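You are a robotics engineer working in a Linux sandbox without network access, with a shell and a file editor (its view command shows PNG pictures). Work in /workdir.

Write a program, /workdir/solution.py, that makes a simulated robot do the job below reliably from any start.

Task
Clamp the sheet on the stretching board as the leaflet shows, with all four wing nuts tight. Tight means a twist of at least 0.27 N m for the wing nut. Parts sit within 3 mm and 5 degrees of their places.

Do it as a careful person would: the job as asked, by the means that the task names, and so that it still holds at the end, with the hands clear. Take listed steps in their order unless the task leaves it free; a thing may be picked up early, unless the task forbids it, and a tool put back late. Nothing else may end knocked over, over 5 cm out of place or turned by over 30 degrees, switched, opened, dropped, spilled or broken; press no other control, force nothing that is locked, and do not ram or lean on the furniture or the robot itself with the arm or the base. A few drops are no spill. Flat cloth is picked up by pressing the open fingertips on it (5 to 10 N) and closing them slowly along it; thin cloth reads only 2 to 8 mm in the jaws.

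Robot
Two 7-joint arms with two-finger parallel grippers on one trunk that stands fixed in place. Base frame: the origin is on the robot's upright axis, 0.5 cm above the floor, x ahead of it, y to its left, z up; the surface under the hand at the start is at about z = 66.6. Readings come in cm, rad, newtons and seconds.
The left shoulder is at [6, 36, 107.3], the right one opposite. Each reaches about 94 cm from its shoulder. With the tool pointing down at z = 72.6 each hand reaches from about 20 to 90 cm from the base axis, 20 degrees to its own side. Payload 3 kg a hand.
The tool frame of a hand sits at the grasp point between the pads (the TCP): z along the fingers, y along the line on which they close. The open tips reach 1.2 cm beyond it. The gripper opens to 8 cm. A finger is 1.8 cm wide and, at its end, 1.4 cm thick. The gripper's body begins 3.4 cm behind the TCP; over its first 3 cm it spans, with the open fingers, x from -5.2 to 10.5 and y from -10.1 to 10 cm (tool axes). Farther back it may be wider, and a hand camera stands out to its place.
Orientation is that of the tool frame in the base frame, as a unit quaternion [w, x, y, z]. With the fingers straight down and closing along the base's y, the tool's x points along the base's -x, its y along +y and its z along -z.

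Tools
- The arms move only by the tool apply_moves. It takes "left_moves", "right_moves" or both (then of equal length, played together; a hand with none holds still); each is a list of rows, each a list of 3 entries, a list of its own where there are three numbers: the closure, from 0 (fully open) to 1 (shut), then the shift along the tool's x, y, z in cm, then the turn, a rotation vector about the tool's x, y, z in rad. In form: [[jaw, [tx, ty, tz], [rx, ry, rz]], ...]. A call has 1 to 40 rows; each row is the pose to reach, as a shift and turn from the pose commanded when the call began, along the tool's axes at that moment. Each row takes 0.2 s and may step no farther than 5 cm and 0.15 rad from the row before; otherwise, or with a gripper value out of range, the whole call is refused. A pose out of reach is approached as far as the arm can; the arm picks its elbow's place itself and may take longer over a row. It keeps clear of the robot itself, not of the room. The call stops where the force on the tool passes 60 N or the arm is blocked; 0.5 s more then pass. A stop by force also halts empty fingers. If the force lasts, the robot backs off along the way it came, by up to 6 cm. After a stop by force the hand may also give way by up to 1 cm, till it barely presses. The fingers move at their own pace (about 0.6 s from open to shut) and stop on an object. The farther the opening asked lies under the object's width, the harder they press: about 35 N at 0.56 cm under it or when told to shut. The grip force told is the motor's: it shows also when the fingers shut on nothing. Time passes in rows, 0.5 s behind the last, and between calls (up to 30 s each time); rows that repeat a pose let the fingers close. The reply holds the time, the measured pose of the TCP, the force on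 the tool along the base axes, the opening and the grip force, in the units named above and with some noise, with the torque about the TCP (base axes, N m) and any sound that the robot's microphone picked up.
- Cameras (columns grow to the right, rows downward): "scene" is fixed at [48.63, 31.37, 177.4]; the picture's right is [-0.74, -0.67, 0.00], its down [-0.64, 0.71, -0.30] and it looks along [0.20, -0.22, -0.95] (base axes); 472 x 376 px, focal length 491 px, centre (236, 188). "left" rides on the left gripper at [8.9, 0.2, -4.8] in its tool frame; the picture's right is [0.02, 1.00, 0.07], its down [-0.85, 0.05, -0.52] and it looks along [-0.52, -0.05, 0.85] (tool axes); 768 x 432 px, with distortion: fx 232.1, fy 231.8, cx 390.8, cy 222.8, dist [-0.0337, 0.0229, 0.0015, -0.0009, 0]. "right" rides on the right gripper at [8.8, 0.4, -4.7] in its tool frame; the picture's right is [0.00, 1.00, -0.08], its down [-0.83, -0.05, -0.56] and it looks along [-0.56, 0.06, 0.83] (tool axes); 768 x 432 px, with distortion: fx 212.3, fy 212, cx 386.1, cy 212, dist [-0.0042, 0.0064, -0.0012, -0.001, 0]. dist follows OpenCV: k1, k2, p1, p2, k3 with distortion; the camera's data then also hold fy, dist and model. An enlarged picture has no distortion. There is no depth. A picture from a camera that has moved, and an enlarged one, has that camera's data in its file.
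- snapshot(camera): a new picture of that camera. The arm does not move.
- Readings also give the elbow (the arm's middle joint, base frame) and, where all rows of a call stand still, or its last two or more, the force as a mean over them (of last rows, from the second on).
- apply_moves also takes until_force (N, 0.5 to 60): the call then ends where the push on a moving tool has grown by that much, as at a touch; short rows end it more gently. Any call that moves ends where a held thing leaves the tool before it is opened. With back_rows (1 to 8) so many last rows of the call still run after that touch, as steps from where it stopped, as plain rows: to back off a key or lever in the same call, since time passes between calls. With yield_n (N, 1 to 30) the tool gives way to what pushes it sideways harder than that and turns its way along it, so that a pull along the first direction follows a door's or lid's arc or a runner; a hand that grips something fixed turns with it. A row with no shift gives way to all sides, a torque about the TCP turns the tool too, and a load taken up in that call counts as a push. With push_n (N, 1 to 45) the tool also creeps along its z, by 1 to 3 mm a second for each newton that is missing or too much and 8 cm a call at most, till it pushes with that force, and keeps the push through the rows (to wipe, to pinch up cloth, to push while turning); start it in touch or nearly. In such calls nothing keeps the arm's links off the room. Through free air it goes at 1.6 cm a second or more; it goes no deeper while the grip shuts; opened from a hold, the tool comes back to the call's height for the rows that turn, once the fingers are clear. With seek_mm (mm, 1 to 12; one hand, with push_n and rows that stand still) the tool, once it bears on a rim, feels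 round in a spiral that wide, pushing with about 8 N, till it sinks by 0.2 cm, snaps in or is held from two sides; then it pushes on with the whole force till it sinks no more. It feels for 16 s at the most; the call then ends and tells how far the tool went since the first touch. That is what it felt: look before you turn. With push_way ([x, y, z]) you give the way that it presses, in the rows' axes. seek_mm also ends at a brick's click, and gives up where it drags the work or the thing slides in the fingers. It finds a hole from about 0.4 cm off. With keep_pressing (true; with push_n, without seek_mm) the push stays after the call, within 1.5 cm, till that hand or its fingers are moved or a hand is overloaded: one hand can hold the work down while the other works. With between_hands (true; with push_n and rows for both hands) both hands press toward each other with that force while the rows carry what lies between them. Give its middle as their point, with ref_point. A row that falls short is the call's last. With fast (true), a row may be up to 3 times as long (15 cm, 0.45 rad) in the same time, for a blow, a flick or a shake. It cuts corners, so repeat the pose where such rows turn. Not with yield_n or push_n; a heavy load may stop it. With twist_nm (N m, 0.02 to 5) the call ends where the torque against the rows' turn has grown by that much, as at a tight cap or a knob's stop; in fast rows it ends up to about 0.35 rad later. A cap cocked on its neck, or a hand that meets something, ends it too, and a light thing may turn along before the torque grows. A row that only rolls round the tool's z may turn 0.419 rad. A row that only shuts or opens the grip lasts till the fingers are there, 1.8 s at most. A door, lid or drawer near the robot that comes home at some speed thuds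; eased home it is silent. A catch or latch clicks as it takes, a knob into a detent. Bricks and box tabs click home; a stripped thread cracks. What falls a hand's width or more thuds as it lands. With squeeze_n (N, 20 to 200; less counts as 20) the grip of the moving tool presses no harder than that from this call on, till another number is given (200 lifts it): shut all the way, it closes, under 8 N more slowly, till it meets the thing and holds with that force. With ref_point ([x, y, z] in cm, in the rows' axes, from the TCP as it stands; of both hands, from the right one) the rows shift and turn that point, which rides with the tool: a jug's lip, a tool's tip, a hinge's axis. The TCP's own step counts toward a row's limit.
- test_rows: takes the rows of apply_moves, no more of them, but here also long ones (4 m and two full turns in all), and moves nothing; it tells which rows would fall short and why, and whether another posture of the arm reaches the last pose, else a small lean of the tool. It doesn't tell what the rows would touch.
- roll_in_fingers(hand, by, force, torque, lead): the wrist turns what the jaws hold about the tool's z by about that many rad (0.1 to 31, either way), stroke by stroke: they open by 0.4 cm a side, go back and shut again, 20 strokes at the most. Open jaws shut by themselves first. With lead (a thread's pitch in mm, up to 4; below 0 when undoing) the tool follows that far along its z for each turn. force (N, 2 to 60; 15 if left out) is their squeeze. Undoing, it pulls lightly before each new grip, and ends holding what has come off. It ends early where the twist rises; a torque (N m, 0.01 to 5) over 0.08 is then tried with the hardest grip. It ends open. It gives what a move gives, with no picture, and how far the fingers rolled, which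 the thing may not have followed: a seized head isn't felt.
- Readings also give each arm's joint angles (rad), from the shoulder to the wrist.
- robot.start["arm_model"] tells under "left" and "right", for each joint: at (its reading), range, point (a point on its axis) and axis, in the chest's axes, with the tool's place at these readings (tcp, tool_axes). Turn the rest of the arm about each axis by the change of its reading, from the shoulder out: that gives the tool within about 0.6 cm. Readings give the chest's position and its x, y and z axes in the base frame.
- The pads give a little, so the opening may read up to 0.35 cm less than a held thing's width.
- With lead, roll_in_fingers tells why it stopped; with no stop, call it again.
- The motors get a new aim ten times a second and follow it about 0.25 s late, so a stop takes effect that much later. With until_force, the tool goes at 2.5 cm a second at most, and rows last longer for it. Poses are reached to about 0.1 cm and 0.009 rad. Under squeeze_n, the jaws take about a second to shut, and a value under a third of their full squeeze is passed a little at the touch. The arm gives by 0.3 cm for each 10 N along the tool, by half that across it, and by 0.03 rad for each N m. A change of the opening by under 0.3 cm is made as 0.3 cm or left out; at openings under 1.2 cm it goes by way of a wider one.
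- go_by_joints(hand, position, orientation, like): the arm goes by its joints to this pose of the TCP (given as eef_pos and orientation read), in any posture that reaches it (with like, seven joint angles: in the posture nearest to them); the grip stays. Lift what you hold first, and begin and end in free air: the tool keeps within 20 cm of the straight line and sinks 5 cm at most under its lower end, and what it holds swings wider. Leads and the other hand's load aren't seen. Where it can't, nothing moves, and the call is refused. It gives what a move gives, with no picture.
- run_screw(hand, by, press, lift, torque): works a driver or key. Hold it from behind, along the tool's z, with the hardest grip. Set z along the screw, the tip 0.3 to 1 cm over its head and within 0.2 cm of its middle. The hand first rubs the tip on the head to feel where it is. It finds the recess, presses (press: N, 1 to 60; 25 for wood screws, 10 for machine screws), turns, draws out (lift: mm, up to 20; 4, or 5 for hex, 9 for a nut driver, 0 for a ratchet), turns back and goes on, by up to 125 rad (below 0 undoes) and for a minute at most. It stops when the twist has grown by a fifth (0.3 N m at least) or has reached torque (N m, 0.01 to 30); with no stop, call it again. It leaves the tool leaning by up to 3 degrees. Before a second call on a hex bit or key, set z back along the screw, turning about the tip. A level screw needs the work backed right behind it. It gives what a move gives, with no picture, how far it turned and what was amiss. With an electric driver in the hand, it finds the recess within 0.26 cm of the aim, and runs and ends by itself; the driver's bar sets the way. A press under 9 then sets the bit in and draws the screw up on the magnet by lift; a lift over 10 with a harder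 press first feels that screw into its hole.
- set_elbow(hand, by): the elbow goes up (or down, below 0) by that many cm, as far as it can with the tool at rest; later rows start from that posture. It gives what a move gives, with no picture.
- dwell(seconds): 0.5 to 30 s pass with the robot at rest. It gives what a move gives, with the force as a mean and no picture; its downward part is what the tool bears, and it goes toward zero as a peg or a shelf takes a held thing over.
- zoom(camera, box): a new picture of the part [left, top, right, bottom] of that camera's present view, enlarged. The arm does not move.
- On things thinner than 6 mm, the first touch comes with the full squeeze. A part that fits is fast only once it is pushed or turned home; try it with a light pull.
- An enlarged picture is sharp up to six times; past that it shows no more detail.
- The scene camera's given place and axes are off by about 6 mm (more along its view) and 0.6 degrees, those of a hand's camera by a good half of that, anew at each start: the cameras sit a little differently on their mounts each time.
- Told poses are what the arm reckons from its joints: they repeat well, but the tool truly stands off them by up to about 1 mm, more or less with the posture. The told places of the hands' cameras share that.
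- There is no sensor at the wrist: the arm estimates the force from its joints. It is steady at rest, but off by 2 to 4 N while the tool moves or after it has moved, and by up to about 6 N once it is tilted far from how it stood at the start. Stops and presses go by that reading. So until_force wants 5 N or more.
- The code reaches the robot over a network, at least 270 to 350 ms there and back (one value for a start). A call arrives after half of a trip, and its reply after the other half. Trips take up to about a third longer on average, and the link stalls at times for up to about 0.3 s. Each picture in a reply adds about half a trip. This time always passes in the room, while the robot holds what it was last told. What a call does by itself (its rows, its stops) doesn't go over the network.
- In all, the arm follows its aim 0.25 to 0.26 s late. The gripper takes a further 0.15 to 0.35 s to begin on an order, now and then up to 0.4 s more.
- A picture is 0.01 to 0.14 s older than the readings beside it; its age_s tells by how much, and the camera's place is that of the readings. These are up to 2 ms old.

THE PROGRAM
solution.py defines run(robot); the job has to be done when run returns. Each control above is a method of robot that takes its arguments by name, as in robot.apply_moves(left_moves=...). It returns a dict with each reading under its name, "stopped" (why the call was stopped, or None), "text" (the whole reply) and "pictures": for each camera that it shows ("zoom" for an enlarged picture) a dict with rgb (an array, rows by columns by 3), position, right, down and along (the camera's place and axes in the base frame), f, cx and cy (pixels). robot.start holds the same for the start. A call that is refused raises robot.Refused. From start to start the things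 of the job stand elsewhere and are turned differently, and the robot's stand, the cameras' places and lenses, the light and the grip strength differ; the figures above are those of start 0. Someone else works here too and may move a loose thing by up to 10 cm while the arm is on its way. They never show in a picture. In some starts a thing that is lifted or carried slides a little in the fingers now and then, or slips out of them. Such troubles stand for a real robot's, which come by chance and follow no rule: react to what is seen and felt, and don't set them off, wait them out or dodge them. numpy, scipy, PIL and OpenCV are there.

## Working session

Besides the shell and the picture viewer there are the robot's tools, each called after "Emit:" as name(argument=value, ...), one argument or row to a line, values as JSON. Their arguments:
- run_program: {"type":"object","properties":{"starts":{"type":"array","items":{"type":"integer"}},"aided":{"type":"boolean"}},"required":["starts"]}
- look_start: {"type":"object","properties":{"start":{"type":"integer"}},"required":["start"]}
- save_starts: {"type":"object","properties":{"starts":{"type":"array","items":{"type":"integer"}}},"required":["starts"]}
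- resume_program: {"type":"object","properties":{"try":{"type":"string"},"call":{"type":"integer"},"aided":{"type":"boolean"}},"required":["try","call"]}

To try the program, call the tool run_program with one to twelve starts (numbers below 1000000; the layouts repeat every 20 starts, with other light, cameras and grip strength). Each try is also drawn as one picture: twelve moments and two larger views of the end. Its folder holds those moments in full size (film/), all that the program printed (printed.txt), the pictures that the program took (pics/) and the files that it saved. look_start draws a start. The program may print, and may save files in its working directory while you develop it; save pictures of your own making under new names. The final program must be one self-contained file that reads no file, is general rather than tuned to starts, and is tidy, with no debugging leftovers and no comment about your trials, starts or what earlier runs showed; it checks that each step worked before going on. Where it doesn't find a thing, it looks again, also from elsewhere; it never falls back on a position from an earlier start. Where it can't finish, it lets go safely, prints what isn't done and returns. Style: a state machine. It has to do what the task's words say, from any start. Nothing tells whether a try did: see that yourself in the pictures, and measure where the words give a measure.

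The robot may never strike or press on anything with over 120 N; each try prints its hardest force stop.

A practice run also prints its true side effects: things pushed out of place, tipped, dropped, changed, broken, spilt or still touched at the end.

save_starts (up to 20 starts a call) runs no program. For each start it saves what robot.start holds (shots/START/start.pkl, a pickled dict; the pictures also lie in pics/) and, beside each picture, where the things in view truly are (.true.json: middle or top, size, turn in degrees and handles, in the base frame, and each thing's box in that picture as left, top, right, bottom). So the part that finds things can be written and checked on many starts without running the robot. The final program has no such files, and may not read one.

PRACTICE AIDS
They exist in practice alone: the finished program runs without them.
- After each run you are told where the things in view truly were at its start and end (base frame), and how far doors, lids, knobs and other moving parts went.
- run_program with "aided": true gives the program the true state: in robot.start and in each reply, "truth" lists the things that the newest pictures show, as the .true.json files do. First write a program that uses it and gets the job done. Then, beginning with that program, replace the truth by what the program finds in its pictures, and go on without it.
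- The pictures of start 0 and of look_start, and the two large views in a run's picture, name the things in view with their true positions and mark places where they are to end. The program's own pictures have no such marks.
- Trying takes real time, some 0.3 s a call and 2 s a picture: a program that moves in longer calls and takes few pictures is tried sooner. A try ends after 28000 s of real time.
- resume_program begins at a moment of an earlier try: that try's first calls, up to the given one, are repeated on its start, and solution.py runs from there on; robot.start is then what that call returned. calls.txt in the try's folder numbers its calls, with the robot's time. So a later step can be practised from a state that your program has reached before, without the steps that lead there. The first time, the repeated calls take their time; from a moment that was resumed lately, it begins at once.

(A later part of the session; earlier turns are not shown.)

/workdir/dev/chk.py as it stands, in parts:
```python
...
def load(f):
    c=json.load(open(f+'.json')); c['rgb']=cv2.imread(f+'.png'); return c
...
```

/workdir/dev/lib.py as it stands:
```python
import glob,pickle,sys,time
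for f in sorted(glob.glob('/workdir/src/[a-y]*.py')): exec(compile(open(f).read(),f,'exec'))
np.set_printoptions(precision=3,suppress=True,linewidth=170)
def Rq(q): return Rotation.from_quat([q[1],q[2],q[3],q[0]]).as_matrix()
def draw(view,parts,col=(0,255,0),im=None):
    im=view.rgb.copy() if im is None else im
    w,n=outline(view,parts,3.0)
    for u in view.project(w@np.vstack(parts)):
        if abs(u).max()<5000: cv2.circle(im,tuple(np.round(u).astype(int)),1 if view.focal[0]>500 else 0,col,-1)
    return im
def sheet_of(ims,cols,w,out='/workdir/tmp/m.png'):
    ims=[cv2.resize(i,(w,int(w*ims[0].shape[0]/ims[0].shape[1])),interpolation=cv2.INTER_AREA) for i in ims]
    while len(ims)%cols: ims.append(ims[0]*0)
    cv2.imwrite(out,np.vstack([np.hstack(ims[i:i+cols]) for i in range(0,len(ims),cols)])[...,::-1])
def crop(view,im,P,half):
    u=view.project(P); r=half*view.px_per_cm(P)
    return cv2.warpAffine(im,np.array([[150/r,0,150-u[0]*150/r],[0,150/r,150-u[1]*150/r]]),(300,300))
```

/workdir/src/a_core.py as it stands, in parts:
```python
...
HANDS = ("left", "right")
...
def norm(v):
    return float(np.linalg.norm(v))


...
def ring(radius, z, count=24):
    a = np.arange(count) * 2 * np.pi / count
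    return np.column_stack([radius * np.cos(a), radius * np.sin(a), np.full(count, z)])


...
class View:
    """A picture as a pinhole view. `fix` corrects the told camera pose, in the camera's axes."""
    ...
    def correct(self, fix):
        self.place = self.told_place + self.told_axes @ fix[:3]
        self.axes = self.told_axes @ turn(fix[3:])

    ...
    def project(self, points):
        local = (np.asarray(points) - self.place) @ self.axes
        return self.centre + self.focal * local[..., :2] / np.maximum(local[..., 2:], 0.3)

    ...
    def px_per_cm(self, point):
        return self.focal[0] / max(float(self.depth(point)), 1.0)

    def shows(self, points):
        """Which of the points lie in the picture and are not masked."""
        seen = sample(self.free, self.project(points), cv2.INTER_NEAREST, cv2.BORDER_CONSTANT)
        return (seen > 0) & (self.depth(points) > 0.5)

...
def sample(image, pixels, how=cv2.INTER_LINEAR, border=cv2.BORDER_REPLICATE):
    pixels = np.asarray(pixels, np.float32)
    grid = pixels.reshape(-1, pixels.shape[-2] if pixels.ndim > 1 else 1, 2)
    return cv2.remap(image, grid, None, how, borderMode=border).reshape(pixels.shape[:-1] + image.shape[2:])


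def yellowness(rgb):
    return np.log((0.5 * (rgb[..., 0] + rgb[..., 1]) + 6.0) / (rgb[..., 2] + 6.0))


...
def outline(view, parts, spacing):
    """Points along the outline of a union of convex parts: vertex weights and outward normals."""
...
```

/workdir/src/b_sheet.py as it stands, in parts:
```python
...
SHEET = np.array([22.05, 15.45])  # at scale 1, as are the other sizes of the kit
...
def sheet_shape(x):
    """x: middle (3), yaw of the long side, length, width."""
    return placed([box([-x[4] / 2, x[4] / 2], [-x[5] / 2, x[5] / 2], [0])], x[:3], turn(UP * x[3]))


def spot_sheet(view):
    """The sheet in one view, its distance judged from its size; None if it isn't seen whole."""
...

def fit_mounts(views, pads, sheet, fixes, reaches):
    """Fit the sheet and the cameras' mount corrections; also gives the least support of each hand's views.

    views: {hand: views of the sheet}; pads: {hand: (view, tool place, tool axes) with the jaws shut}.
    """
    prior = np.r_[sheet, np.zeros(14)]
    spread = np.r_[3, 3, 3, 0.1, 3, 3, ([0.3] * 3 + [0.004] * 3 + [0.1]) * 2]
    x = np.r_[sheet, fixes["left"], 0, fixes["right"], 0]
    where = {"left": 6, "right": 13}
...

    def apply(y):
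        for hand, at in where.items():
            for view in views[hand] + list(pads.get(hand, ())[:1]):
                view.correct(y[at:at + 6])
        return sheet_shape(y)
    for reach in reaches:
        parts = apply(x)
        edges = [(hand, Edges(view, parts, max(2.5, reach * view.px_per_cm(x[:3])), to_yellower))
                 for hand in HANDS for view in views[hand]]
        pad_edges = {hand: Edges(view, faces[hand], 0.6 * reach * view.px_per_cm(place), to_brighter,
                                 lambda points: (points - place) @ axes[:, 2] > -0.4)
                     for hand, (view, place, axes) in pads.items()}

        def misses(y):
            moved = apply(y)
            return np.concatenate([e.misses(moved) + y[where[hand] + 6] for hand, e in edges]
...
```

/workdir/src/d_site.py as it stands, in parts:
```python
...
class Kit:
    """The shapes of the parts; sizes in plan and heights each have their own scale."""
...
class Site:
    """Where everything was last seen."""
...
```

Emit:
run_program(
  starts=[100,101,102,103,104,105,106,108,109,116],
  aided=true,
)

```text
start 100: the program ran to its end; ended at 127 s after 66 calls; force stops 0; side effects: none; picture: runs/015_start100/film.png
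truly, at the start (base frame, cm): stretching board middle [76.0, 2.5, 68.6], turned -11.0 degrees; short clamp bar middle [77.8, 32.6, 67.8], turned 157.0 degrees; long clamp bar middle [74.8, 26.7, 67.8], turned 153.0 degrees; short clamp bar middle [69.4, -23.4, 67.8], turned 152.0 degrees; long clamp bar middle [73.0, -19.5, 67.8], turned 147.0 degrees; wing nut middle [83.0, 46.7, 67.2], turned 105.0 degrees; wing nut middle [66.2, 19.8, 67.2], turned 15.0 degrees; wing nut middle [76.3, -41.8, 67.2], turned -59.0 degrees; wing nut middle [61.1, -27.0, 67.8], turned 126.0 degrees; wing nut tray middle [69.9, -23.0, 67.2], turned -117.0 degrees; clamp bar tray middle [80.0, 32.1, 67.2], turned -116.0 degrees
truly, at the end (base frame, cm): stretching board middle [76.0, 2.5, 68.6], turned -11.0 degrees; short clamp bar middle [77.8, 32.6, 67.8], turned 157.0 degrees; long clamp bar middle [74.8, 26.7, 67.8], turned 153.0 degrees; short clamp bar middle [69.4, -23.4, 67.8], turned 152.0 degrees; long clamp bar middle [73.0, -19.5, 67.8], turned 147.0 degrees; wing nut middle [83.0, 46.7, 67.2], turned 105.0 degrees; wing nut middle [66.2, 19.8, 67.2], turned 15.0 degrees; wing nut middle [76.3, -41.8, 67.2], turned -59.0 degrees; wing nut middle [61.1, -27.0, 67.8], turned 126.0 degrees; wing nut tray middle [69.9, -23.0, 67.2], turned -117.0 degrees; stretcher leaflet middle [102.2, -1.6, 78.2], turned -101.0 degrees; sample pan tin middle [74.4, -63.3, 65.1], turned 35.0 degrees
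truly, parts that move: teal mailer left inner wall turns from 90 (shut) to 0 (open) degrees: -0 at the start, -0 to -0 on the way, -0 at the end; teal mailer left wall top turns from 90 (shut) to 0 (open) degrees: -0 at the start, -0 to -0 on the way, -0 at the end; teal mailer left outer wall turns from 90 (shut) to 0 (open) degrees: -0 at the start, -0 to -0 on the way, -0 at the end; teal mailer left back ear turns from 90 (shut) to 0 (open) degrees: 0 at the start, 0 to 0 on the way, 0 at the end; teal mailer left front ear turns from 90 (shut) to 0 (open) degrees: -0 at the start, -0 to -0 on the way, -0 at the end
right [76.017  2.427 68.356  2.952 22.032 15.439] [1. 1. 1. 1. 1. 1.]
left [76.018  2.44  68.313  2.95  22.077 15.479] [1. 1. 1. 1. 1. 1.]
[76.0, 2.5] 68.35 1.0 1.001504498819712
126.0 [3.71, 38.72, 139.77] [31.09, -33.71, 128.0]

start 101: the program ran to its end; ended at 121 s after 66 calls; force stops 0; side effects: none; picture: runs/015_start101/film.png
truly, at the start (base frame, cm): stretching board middle [45.5, 16.4, 71.2], turned -172.0 degrees; short clamp bar middle [43.5, 43.3, 70.4], turned -152.0 degrees; long clamp bar middle [47.3, 38.6, 70.4], turned -163.0 degrees; short clamp bar middle [49.3, -10.3, 70.4], turned 154.0 degrees; long clamp bar middle [49.7, -3.2, 70.4], turned 167.0 degrees; wing nut middle [31.1, 51.0, 69.8], turned -71.0 degrees; wing nut middle [34.1, 53.8, 69.8], turned 70.0 degrees; wing nut middle [40.7, -22.9, 69.8], turned -142.0 degrees; wing nut middle [57.7, 2.3, 69.8], turned -23.0 degrees; stretcher leaflet middle [72.9, 19.6, 81.1], turned -82.0 degrees; wing nut tray middle [50.0, -9.1, 69.7], turned -100.0 degrees; clamp bar tray middle [44.2, 42.9, 69.7], turned -65.0 degrees
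truly, at the end (base frame, cm): stretching board middle [45.5, 16.4, 71.2], turned -172.0 degrees; short clamp bar middle [43.5, 43.3, 70.4], turned -152.0 degrees; long clamp bar middle [47.3, 38.6, 70.4], turned -163.0 degrees; short clamp bar middle [49.3, -10.3, 70.4], turned 154.0 degrees; long clamp bar middle [49.7, -3.2, 70.4], turned 167.0 degrees; wing nut middle [31.1, 51.0, 69.8], turned -71.0 degrees; wing nut middle [34.1, 53.8, 69.8], turned 70.0 degrees; wing nut middle [40.7, -22.9, 69.8], turned -142.0 degrees; wing nut middle [57.7, 2.3, 69.8], turned -23.0 degrees; wing nut tray middle [50.0, -9.1, 69.7], turned -100.0 degrees; stretcher leaflet middle [72.9, 19.6, 81.1], turned -82.0 degrees; clamp bar tray middle [44.2, 42.9, 69.7], turned -65.0 degrees
truly, parts that move: teal mailer left inner wall turns from 90 (shut) to 0 (open) degrees: -0 at the start, -0 to -0 on the way, -0 at the end; teal mailer left wall top turns from 90 (shut) to 0 (open) degrees: -0 at the start, -0 to -0 on the way, -0 at the end
right [45.405 17.589 70.91   0.14  23.26  18.595] [0.96 0.97 0.96 0.93 0.97 1.  ]
MISS left [34.684 36.272 96.133] [32.61 51.34 96.23] [ 0.004 -0.     0.   ] None
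left [45.409 17.574 70.935  0.141 23.19  18.557] [0.97 0.96 0.95 0.95 1.   0.99]
[45.5, 16.4] 70.95 1.0530303030303032 1.113262372726809
120.2 [14.69, 21.8, 135.4] [30.9, -23.5, 124.3]

start 102: the program ran to its end; ended at 122 s after 66 calls; force stops 0; side effects: none; picture: runs/015_start102/film.png
truly, at the start (base frame, cm): stretching board middle [51.4, 12.7, 82.5], turned -146.0 degrees; short clamp bar middle [43.9, 43.6, 81.5], turned -155.0 degrees; long clamp bar middle [48.1, 40.4, 81.5], turned -152.0 degrees; short clamp bar middle [59.2, -17.1, 81.5], turned 173.0 degrees; long clamp bar middle [57.0, -9.1, 81.5], turned -171.0 degrees; wing nut middle [39.7, 56.8, 80.9], turned -167.0 degrees; wing nut middle [53.5, 55.8, 81.5], turned 143.0 degrees; wing nut middle [51.6, -36.0, 80.9], turned 78.0 degrees; wing nut middle [66.4, -32.0, 80.9], turned -150.0 degrees; wing nut tray middle [58.4, -16.8, 80.8], turned -80.0 degrees; clamp bar tray middle [44.8, 45.2, 80.8], turned -66.0 degrees; stretcher leaflet middle [87.3, 23.3, 93.8], turned -85.0 degrees
truly, at the end (base frame, cm): stretching board middle [51.4, 12.7, 82.5], turned -146.0 degrees; short clamp bar middle [43.9, 43.6, 81.5], turned -155.0 degrees; long clamp bar middle [48.1, 40.4, 81.5], turned -152.0 degrees; short clamp bar middle [59.2, -17.1, 81.5], turned 173.0 degrees; long clamp bar middle [57.0, -9.1, 81.5], turned -171.0 degrees; wing nut middle [39.7, 56.8, 80.9], turned -167.0 degrees; wing nut middle [53.5, 55.8, 81.5], turned 143.0 degrees; wing nut middle [51.6, -36.0, 80.9], turned 78.0 degrees; wing nut middle [66.4, -32.0, 80.9], turned -150.0 degrees; wing nut tray middle [58.4, -16.8, 80.8], turned -80.0 degrees; clamp bar tray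 middle [44.8, 45.2, 80.8], turned -66.0 degrees; sample pan tin middle [79.1, -61.6, 80.3], turned -82.0 degrees
right [52.479 13.454 82.134  0.602 29.471 18.887] [0.99 0.99 1.   0.99 0.99 1.  ]
MISS left [ 24.377  40.254 107.027] [ 24.46  40.28 108.13] [ 0.003  0.001 -0.002] None
left [52.49  13.429 82.135  0.597 29.462 18.864] [0.99 0.99 0.99 0.98 0.99 1.  ]
[51.4, 12.7] 82.06341463414634 1.215909090909091 1.2886918685239577
121.6 [-5.4, 48.79, 135.1] [25.9, -30.59, 132.61]

start 103: the program ran to its end; ended at 125 s after 66 calls; force stops 0; side effects: none; picture: runs/015_start103/film.png
truly, at the start (base frame, cm): stretching board middle [51.9, -0.2, 67.3], turned -99.0 degrees; short clamp bar middle [54.1, 28.6, 66.5], turned -169.0 degrees; long clamp bar middle [52.3, 24.4, 66.5], turned 11.0 degrees; short clamp bar middle [40.0, -27.0, 66.5], turned 153.0 degrees; long clamp bar middle [44.7, -22.2, 66.5], turned 141.0 degrees; wing nut middle [39.5, 13.6, 66.0], turned 166.0 degrees; wing nut middle [71.0, 37.6, 66.0], turned -111.0 degrees; wing nut middle [41.6, -41.6, 66.0], turned -91.0 degrees; wing nut middle [31.8, -33.1, 66.0], turned 59.0 degrees; clamp bar tray middle [53.1, 28.5, 65.9], turned -89.0 degrees; wing nut tray middle [42.4, -25.3, 65.9], turned -114.0 degrees; stretcher leaflet middle [77.9, -1.6, 76.7], turned -100.0 degrees
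truly, at the end (base frame, cm): stretching board middle [51.9, -0.2, 67.3], turned -99.0 degrees; short clamp bar middle [54.1, 28.6, 66.5], turned -169.0 degrees; long clamp bar middle [52.3, 24.4, 66.5], turned 11.0 degrees; short clamp bar middle [40.0, -27.0, 66.5], turned 153.0 degrees; long clamp bar middle [44.7, -22.2, 66.5], turned 141.0 degrees; wing nut middle [39.5, 13.6, 66.0], turned 166.0 degrees; wing nut middle [71.0, 37.6, 66.0], turned -111.0 degrees; wing nut middle [41.6, -41.6, 66.0], turned -91.0 degrees; wing nut middle [31.8, -33.1, 66.0], turned 59.0 degrees; wing nut tray middle [42.4, -25.3, 65.9], turned -114.0 degrees; clamp bar tray middle [53.1, 28.5, 65.9], turned -89.0 degrees
truly, parts that move: teal mailer left inner wall turns from 90 (shut) to 0 (open) degrees: -0 at the start, -0 to -0 on the way, -0 at the end; teal mailer left outer wall turns from 90 (shut) to 0 (open) degrees: -0 at the start, -0 to -0 on the way, -0 at the end
right [51.955 -0.108 67.089  1.414 21.901 15.345] [1. 1. 1. 1. 1. 1.]
left [51.917 -0.148 67.076  1.413 21.882 15.351] [1. 1. 1. 1. 1. 1.]
[51.9, -0.2] 67.10731707317073 0.9924242424242424 0.9928784290295641
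124.6 [6.11, 33.31, 139.8] [3.4, -9.7, 126.51]

start 104: the program ran to its end; ended at 126 s after 66 calls; force stops 0; side effects: none; picture: runs/015_start104/film.png
truly, at the start (base frame, cm): stretching board middle [66.4, 9.5, 80.4], turned -87.0 degrees; short clamp bar middle [59.6, 45.6, 79.4], turned 167.0 degrees; long clamp bar middle [58.6, 38.7, 79.4], turned -9.0 degrees; short clamp bar middle [60.9, -23.0, 79.4], turned -171.0 degrees; long clamp bar middle [60.5, -15.1, 79.4], turned -172.0 degrees; wing nut middle [65.3, 28.6, 78.7], turned 126.0 degrees; wing nut middle [44.3, 27.1, 78.7], turned -8.0 degrees; wing nut middle [47.9, -9.7, 78.7], turned -32.0 degrees; wing nut middle [63.7, -36.1, 78.7], turned -68.0 degrees; wing nut tray middle [59.9, -21.8, 78.6], turned -89.0 degrees; clamp bar tray middle [60.4, 43.1, 78.6], turned -88.0 degrees; stretcher leaflet middle [92.8, 15.2, 92.6], turned -84.0 degrees
truly, at the end (base frame, cm): stretching board middle [66.4, 9.5, 80.4], turned -87.0 degrees; short clamp bar middle [59.6, 45.6, 79.4], turned 167.0 degrees; long clamp bar middle [58.6, 38.7, 79.4], turned -9.0 degrees; short clamp bar middle [60.9, -23.0, 79.4], turned -171.0 degrees; long clamp bar middle [60.5, -15.1, 79.4], turned -172.0 degrees; wing nut middle [65.3, 28.6, 78.7], turned 126.0 degrees; wing nut middle [44.3, 27.1, 78.7], turned -8.0 degrees; wing nut middle [47.9, -9.7, 78.7], turned -32.0 degrees; wing nut middle [63.7, -36.1, 78.7], turned -68.0 degrees; wing nut tray middle [59.9, -21.8, 78.6], turned -89.0 degrees; clamp bar tray middle [60.4, 43.1, 78.6], turned -88.0 degrees
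right [66.387  9.517 80.106  1.627 25.409 17.801] [1. 1. 1. 1. 1. 1.]
left [66.399  9.519 80.122  1.629 25.404 17.803] [1. 1. 1. 1. 1. 1.]
[66.4, 9.5] 80.03414634146343 1.1515151515151516 1.1521851772208125
125.1 [-1.9, 34.12, 138.88] [24.99, -33.3, 133.69]

start 105: the program ran to its end; ended at 127 s after 66 calls; force stops 0; side effects: none; picture: runs/015_start105/film.png
truly, at the start (base frame, cm): stretching board middle [79.5, 3.6, 81.2], turned -125.0 degrees; short clamp bar middle [96.3, 30.4, 80.3], turned -29.0 degrees; long clamp bar middle [90.9, 24.3, 80.3], turned 141.0 degrees; short clamp bar middle [61.3, -20.7, 80.3], turned -31.0 degrees; long clamp bar middle [65.7, -15.0, 80.3], turned 134.0 degrees; wing nut middle [93.1, 16.8, 79.7], turned 51.0 degrees; wing nut middle [96.3, 36.1, 80.2], turned -111.0 degrees; wing nut middle [72.3, -14.6, 79.6], turned -41.0 degrees; wing nut middle [65.1, -29.3, 80.2], turned -174.0 degrees; wing nut tray middle [60.3, -19.7, 79.5], turned -131.0 degrees
truly, at the end (base frame, cm): stretching board middle [79.5, 3.6, 81.2], turned -125.0 degrees; short clamp bar middle [96.3, 30.4, 80.3], turned -29.0 degrees; long clamp bar middle [90.9, 24.3, 80.3], turned 141.0 degrees; short clamp bar middle [61.3, -20.7, 80.3], turned -31.0 degrees; long clamp bar middle [65.7, -15.0, 80.3], turned 134.0 degrees; wing nut middle [93.1, 16.8, 79.7], turned 51.0 degrees; wing nut middle [96.3, 36.1, 80.2], turned -111.0 degrees; wing nut middle [72.3, -14.6, 79.6], turned -41.0 degrees; wing nut middle [65.1, -29.3, 80.2], turned -174.0 degrees; wing nut tray middle [60.3, -19.7, 79.5], turned -131.0 degrees; stretcher leaflet middle [99.5, -13.0, 92.1], turned -124.0 degrees
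truly, parts that move: teal mailer left inner wall turns from 90 (shut) to 0 (open) degrees: -0 at the start, -0 to -0 on the way, -0 at the end
right [79.415  3.645 80.879  0.96  25.168 17.645] [1. 1. 1. 1. 1. 1.]
left [79.459  3.635 80.851  0.956 25.207 17.648] [1.   1.   0.99 1.   1.   1.  ]
[79.5, 3.6] 80.86341463414635 1.143939393939394 1.1428043294377157
126.2 [-4.1, 39.01, 138.18] [27.28, -40.58, 131.61]

start 106: the program ran to its end; ended at 125 s after 66 calls; force stops 0; side effects: none; picture: runs/015_start106/film.png
truly, at the start (base frame, cm): stretching board middle [69.6, 2.9, 75.2], turned -106.0 degrees; short clamp bar middle [71.7, 37.0, 74.3], turned 168.0 degrees; long clamp bar middle [70.6, 28.9, 74.3], turned -13.0 degrees; short clamp bar middle [58.0, -23.1, 74.3], turned 179.0 degrees; long clamp bar middle [57.7, -17.4, 74.3], turned 173.0 degrees; wing nut middle [76.1, 20.5, 73.7], turned 82.0 degrees; wing nut middle [59.1, 42.4, 74.3], turned 62.0 degrees; wing nut middle [52.0, -34.3, 73.7], turned -92.0 degrees; wing nut middle [61.0, -35.2, 73.7], turned 179.0 degrees; wing nut tray middle [59.0, -22.5, 73.6], turned -96.0 degrees; clamp bar tray middle [71.3, 34.5, 73.6], turned -92.0 degrees; stretcher leaflet middle [91.9, -6.4, 85.2], turned -107.0 degrees
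truly, at the end (base frame, cm): stretching board middle [69.6, 2.9, 75.2], turned -106.0 degrees; short clamp bar middle [71.7, 37.0, 74.3], turned 168.0 degrees; long clamp bar middle [70.6, 28.9, 74.3], turned -13.0 degrees; short clamp bar middle [58.0, -23.1, 74.3], turned 179.0 degrees; long clamp bar middle [57.7, -17.4, 74.3], turned 173.0 degrees; wing nut middle [76.1, 20.5, 73.7], turned 82.0 degrees; wing nut middle [59.1, 42.4, 74.3], turned 62.0 degrees; wing nut middle [52.0, -34.3, 73.7], turned -92.0 degrees; wing nut middle [61.0, -35.2, 73.7], turned 179.0 degrees; wing nut tray middle [59.0, -22.5, 73.6], turned -96.0 degrees; stretcher leaflet middle [91.9, -6.4, 85.2], turned -107.0 degrees; clamp bar tray middle [71.3, 34.5, 73.6], turned -92.0 degrees
right [69.739  2.801 74.896  1.295 23.126 16.214] [1. 1. 1. 1. 1. 1.]
left [69.684  2.811 74.901  1.297 23.088 16.18 ] [1.   1.   1.   1.   1.   0.99]
[69.6, 2.9] 74.93536585365852 1.0492424242424243 1.0471493057371823
124.4 [-1.3, 38.99, 139.01] [27.71, -34.9, 131.7]

start 108: the program ran to its end; ended at 122 s after 66 calls; force stops 0; side effects: none; picture: runs/015_start108/film.png
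truly, at the start (base frame, cm): stretching board middle [60.2, -2.1, 87.7], turned -89.0 degrees; short clamp bar middle [55.3, 30.9, 86.7], turned -3.0 degrees; long clamp bar middle [58.4, 23.1, 86.7], turned -176.0 degrees; short clamp bar middle [63.9, -34.2, 86.7], turned -177.0 degrees; long clamp bar middle [65.1, -24.5, 86.7], turned -174.0 degrees; wing nut middle [50.6, 44.4, 85.9], turned -7.0 degrees; wing nut middle [45.6, 45.7, 85.9], turned 90.0 degrees; wing nut middle [68.9, -45.8, 85.9], turned 2.0 degrees; wing nut middle [58.6, -41.0, 86.5], turned -156.0 degrees; clamp bar tray middle [56.4, 30.3, 85.8], turned -81.0 degrees; wing nut tray middle [65.4, -32.0, 85.8], turned -78.0 degrees
truly, at the end (base frame, cm): stretching board middle [60.2, -2.1, 87.7], turned -89.0 degrees; short clamp bar middle [55.3, 30.9, 86.7], turned -3.0 degrees; long clamp bar middle [58.4, 23.1, 86.7], turned -176.0 degrees; short clamp bar middle [63.9, -34.2, 86.7], turned -177.0 degrees; long clamp bar middle [65.1, -24.5, 86.7], turned -174.0 degrees; wing nut middle [50.6, 44.4, 85.9], turned -7.0 degrees; wing nut middle [68.9, -45.8, 85.9], turned 2.0 degrees; wing nut middle [58.6, -41.0, 86.5], turned -156.0 degrees; wing nut tray middle [65.4, -32.0, 85.8], turned -78.0 degrees; clamp bar tray middle [56.4, 30.3, 85.8], turned -81.0 degrees
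right [60.222 -2.078 87.335  1.587 25.853 18.115] [1. 1. 1. 1. 1. 1.]
left [60.158 -2.153 87.298  1.588 25.909 18.16 ] [1.   1.   1.   1.   1.   0.99]
[60.2, -2.1] 87.36219512195122 1.1742424242424243 1.175193753720615
121.7 [-4.69, 33.3, 138.0] [17.5, -35.22, 137.78]

start 109: the program ran to its end; ended at 123 s after 66 calls; force stops 0; side effects: none; picture: runs/015_start109/film.png
truly, at the start (base frame, cm): stretching board middle [56.1, 1.1, 76.6], turned -100.0 degrees; short clamp bar middle [46.7, 35.9, 75.6], turned 1.0 degrees; long clamp bar middle [48.4, 30.0, 75.6], turned 7.0 degrees; short clamp bar middle [58.7, -28.3, 75.6], turned -179.0 degrees; long clamp bar middle [61.2, -23.1, 75.6], turned -179.0 degrees; wing nut middle [52.4, 46.3, 75.5], turned 63.0 degrees; wing nut middle [63.5, 24.5, 74.9], turned 168.0 degrees; wing nut middle [60.8, -45.0, 74.9], turned -127.0 degrees; wing nut middle [53.5, -41.4, 75.0], turned -134.0 degrees; wing nut tray middle [61.2, -29.3, 74.8], turned -89.0 degrees; clamp bar tray middle [48.3, 36.1, 74.8], turned -74.0 degrees; stretcher leaflet middle [87.5, 6.6, 87.7], turned -76.0 degrees
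truly, at the end (base frame, cm): stretching board middle [56.1, 1.1, 76.6], turned -100.0 degrees; short clamp bar middle [46.7, 35.9, 75.6], turned 1.0 degrees; long clamp bar middle [48.4, 30.0, 75.6], turned 7.0 degrees; short clamp bar middle [58.7, -28.3, 75.6], turned -179.0 degrees; long clamp bar middle [61.2, -23.1, 75.6], turned -179.0 degrees; wing nut middle [52.4, 46.3, 75.5], turned 63.0 degrees; wing nut middle [63.5, 24.5, 74.9], turned 168.0 degrees; wing nut middle [60.8, -45.0, 74.9], turned -127.0 degrees; wing nut middle [53.5, -41.4, 75.0], turned -134.0 degrees; wing nut tray middle [61.2, -29.3, 74.8], turned -89.0 degrees; clamp bar tray middle [48.3, 36.1, 74.8], turned -74.0 degrees
right [56.132  1.151 76.259  1.396 25.351 17.751] [1. 1. 1. 1. 1. 1.]
left [56.117  1.133 76.272  1.397 25.288 17.714] [1.   1.   1.   1.   1.   0.99]
[56.1, 1.1] 76.2060975609756 1.1477272727272727 1.1467115965990615
122.7 [-1.3, 34.99, 139.09] [22.2, -37.01, 135.61]

start 116: the program ran to its end; ended at 121 s after 68 calls; force stops 0; side effects: none; picture: runs/015_start116/film.png
truly, at the start (base frame, cm): stretching board middle [50.2, 6.4, 60.4], turned 6.0 degrees; short clamp bar middle [53.4, 39.6, 59.6], turned 176.0 degrees; long clamp bar middle [51.8, 33.0, 59.6], turned 162.0 degrees; short clamp bar middle [56.0, -18.8, 59.6], turned 166.0 degrees; long clamp bar middle [56.9, -12.7, 59.6], turned 176.0 degrees; wing nut middle [41.8, 43.6, 59.6], turned 19.0 degrees; wing nut middle [59.1, -6.3, 59.1], turned -69.0 degrees; wing nut middle [55.3, -34.2, 59.1], turned -172.0 degrees; clamp bar tray middle [51.6, 37.4, 59.0], turned -91.0 degrees; wing nut tray middle [57.3, -18.1, 59.0], turned -99.0 degrees; stretcher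 leaflet middle [81.9, 9.0, 69.8], turned -81.0 degrees
truly, at the end (base frame, cm): stretching board middle [50.2, 6.4, 60.4], turned 6.0 degrees; short clamp bar middle [53.4, 39.6, 59.6], turned 176.0 degrees; long clamp bar middle [51.8, 33.0, 59.6], turned 162.0 degrees; short clamp bar middle [56.0, -18.8, 59.6], turned 166.0 degrees; long clamp bar middle [56.9, -12.7, 59.6], turned 176.0 degrees; wing nut middle [41.8, 43.6, 59.6], turned 19.0 degrees; wing nut middle [59.1, -6.3, 59.1], turned -69.0 degrees; wing nut middle [55.3, -34.2, 59.1], turned -172.0 degrees; wing nut tray middle [57.3, -18.1, 59.0], turned -99.0 degrees; clamp bar tray middle [51.6, 37.4, 59.0], turned -91.0 degrees; sample pan tin middle [66.0, -59.0, 63.5], turned 0.0 degrees; stretcher leaflet middle [81.9, 9.0, 69.8], turned -81.0 degrees
right [50.21   6.405 60.132  0.107 22.119 15.49 ] [1. 1. 1. 1. 1. 1.]
left [50.237  6.404 60.132  0.107 22.112 15.487] [1.   0.97 1.   1.   1.   1.  ]
[50.2, 6.4] 60.107317073170734 1.0 1.0026487395403478
120.6 [13.09, 36.29, 139.2] [32.89, -29.59, 124.7]
```

```bash
cd /workdir && cat >> dev/lib.py <<'EOF'
def revive(d):
    v=View.__new__(View); v.__dict__.update(d); v.rgb=cv2.imdecode(d['rgb'],1); v.free=cv2.imdecode(d['free'],0)
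    v.smooth=cv2.GaussianBlur(v.rgb.astype(np.float32),(0,0),.9); return v
def load_log(s,run='01[5-6]'):
    log,sheet,fix=pickle.load(open(glob.glob(f'/workdir/runs/{run}_start{s}/log.pkl')[-1],'rb')); out=[]; T={}
    for tag,h,d,tr,pose in log:
        v=revive(d); v.correct(fix[h]); out.append((tag,h,v,pose))
        for t in tr:
            if 'centre' in t: T[t['name'],tuple(t['centre'])]=t
    b=[t for t in T.values() if 'board' in t['name']][0]; k=b['size'][0]/26.4; kz=b['size'][2]/4.1
    site=Site(np.r_[b['centre'][:2],b['foot_top_z'][0]+1.75*kz,np.radians(b['yaw']),SHEET*k]); site.kit=Kit(k,kz)
    return out,site,list(T.values())
EOF
cat > tmp/a.py <<'EOF'
import sys,json; sys.path.insert(0,'dev')
from lib import *
ims=[]
for s in (101,102):
    L,site,T=load_log(s)
    ims+=[cv2.resize(cv2.imread(f)[...,::-1],(768,432)) for f in sorted(glob.glob(f'runs/015_start{s}/pics/*.png'))[3:6]]
    ims+=[v.rgb for tag,h,v,p in L if tag=='cal'][0:10:4]
sheet_of(ims,6,260)
EOF
python3 tmp/a.py
```

```text
(no output)
```

View /workdir/tmp/m.png

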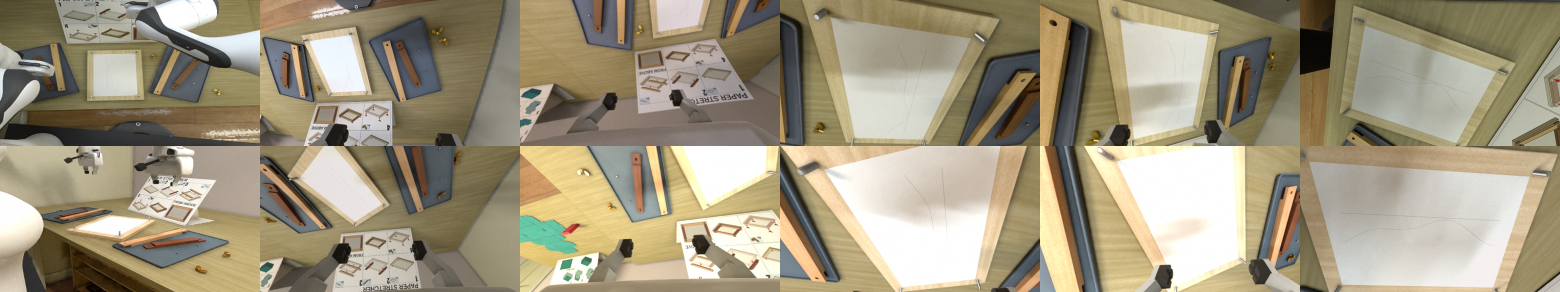

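```bash
cd /workdir && cat > tmp/a.py <<'EOF'
import sys,json; sys.path.insert(0,'dev')
from lib import *
for s in (100,101,102,103,104,105,106,108,109,116):
    L,site,T=load_log(s); k=site.kit.wide
    if s in (101,102):
      for f in sorted(glob.glob(f'runs/015_start{s}/pics/*.png'))[3:6]:
        p=json.load(open(f[:-3]+'json')); p['rgb']=cv2.imread(f)[...,::-1]; v=View(p); x=spot_sheet(v)
        if x is not None: print(f,x[4:]*norm(site.middle-v.place)/norm(x[:3]-v.place)/k)
    rows=[]
    for tag,h,v,p in L:
        if tag!='cal': continue
        w,_=outline(v,sheet_shape(site.sheet),4.); r=[]
        for d in (-9,-1.5,2*k,7*k):
            P=w@sheet_shape(site.sheet+[0,0,0,0,d,d])[0]; c=sample(v.smooth,v.project(P))[v.shows(P)]; r.append(np.percentile(yellowness(c),[10,50,90]))
        rows.append([r[1][2]-r[0][1],r[2][0]-r[0][1],r[2][1]-r[0][1]])
    rows=np.array(rows); print(s,'paper hi',rows[:,0].max().round(2),'margin lo',np.sort(rows[:,1])[[0,1,5]].round(2),'med',np.sort(rows[:,2])[[0,1,5]].round(2))
EOF
python3 tmp/a.py
```

```text
100 paper hi 0.12 margin lo [0.25 0.26 0.28] med [0.32 0.33 0.35]
runs/015_start101/pics/001_scene.png [22.245 15.581]
runs/015_start101/pics/002_left.png [22.127 15.5  ]
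101 paper hi 0.09 margin lo [0.2  0.2  0.21] med [0.24 0.24 0.25]
runs/015_start102/pics/001_scene.png [22.523 15.735]
runs/015_start102/pics/002_left.png [22.254 15.604]
102 paper hi 0.08 margin lo [0.15 0.17 0.2 ] med [0.21 0.21 0.24]
103 paper hi 0.11 margin lo [0.2  0.21 0.22] med [0.24 0.24 0.26]
104 paper hi 0.1 margin lo [0.2  0.21 0.22] med [0.23 0.25 0.26]
105 paper hi 0.13 margin lo [0.24 0.24 0.26] med [0.28 0.28 0.3 ]
106 paper hi 0.09 margin lo [0.2  0.21 0.22] med [0.24 0.25 0.26]
108 paper hi 0.1 margin lo [0.17 0.18 0.2 ] med [0.2  0.21 0.23]
109 paper hi 0.12 margin lo [0.21 0.22 0.24] med [0.26 0.26 0.27]
116 paper hi 0.14 margin lo [0.09 0.11 0.18] med [0.2  0.2  0.21]
```

```bash
cd /workdir && python3 - <<'EOF'
s=open('src/b_sheet.py').read()
s=s.replace('''def fit_mounts(''','''def leaving_paper(view, sheet, reach):
    """An edge strength for the sheet's rim. In a wide search it ignores edges with wood on their inside."""
    if reach < 0.35:
        return to_yellower
    paper = np.median(yellowness(sample(view.smooth, view.project(sheet[:3] + ring(5.0, 0)))))
    return lambda inner, outer: (np.maximum(yellowness(outer) - yellowness(inner), 0)
                                 * np.clip((paper + 0.2 - yellowness(inner)) / 0.1, 0, 1))


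def fit_mounts(''')
s=s.replace("max(2.5, reach * view.px_per_cm(x[:3])), to_yellower))","max(2.5, reach * view.px_per_cm(x[:3])), leaving_paper(view, x, reach)))")
open('src/b_sheet.py','w').write(s)
EOF
cat > tmp/a.py <<'EOF'
import sys,json; sys.path.insert(0,'dev')
from lib import *
rng=np.random.default_rng(0)
for s in (100,101,102,103,104,105,106,108,109,116):
    L,site,T=load_log(s)
    for h in HANDS:
        views={g:[v for tag,hh,v,p in L if tag=='cal' and hh==h==g] for g in HANDS}
        x=site.sheet+rng.uniform(-1,1,6)*[.6,.6,1.5,.015,0,0]; x[4:]*=1-(x[2]-site.sheet[2])/35
        t=time.time(); x,fx,sup=fit_mounts(views,{},x,{g:np.zeros(6) for g in HANDS},(2,1,.6,.3,.1))
        print(s,h,x-site.sheet,np.round(min(sup[h]),2),round(time.time()-t,1))
EOF
python3 tmp/a.py
```

```text
100 left [ 0.01  -0.05  -0.06  -0.001 -0.046 -0.028] 1.0 0.2
100 right [ 0.015 -0.072  0.025  0.003 -0.059 -0.046] 1.0 0.1
101 left [ 0.072  0.005  0.021  0.005 -0.122 -0.082] 1.0 0.1
101 right [ 0.056  0.043 -0.017  0.003 -0.034 -0.019] 1.0 0.2
102 left [ 0.035  0.009  0.026  0.002 -0.013 -0.012] 1.0 0.2
102 right [0.04  0.042 0.072 0.008 0.064 0.045] 1.0 0.1
103 left [-0.017  0.028 -0.037 -0.002  0.049  0.044] 1.0 0.2
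103 right [ 0.053  0.095 -0.03   0.001 -0.048 -0.034] 1.0 0.2
104 left [0.01  0.017 0.112 0.011 0.013 0.013] 1.0 0.2
104 right [-0.013  0.017  0.07   0.004 -0.014 -0.012] 1.0 0.2
105 left [ 0.029  0.014 -0.118 -0.006  0.04   0.021] 0.99 0.2
105 right [-0.086  0.046  0.01   0.    -0.064 -0.033] 0.99 0.1
106 left [ 0.04  -0.058 -0.016  0.004 -0.068 -0.048] 1.0 0.2
106 right [ 0.136 -0.098 -0.052  0.004 -0.029 -0.015] 1.0 0.2
108 left [-0.063 -0.068 -0.108 -0.002 -0.032 -0.021] 1.0 0.2
108 right [ 0.026  0.026 -0.024 -0.001 -0.14  -0.098] 1.0 0.2
109 left [ 0.002  0.02   0.068  0.001 -0.111 -0.082] 1.0 0.2
109 right [ 0.03   0.059  0.02  -0.    -0.107 -0.083] 1.0 0.2
116 left [ 0.065 -0.005  0.047  0.002 -0.112 -0.081] 0.97 0.2
116 right [ 0.009 -0.003  0.046  0.001  0.02   0.02 ] 1.0 0.2
```

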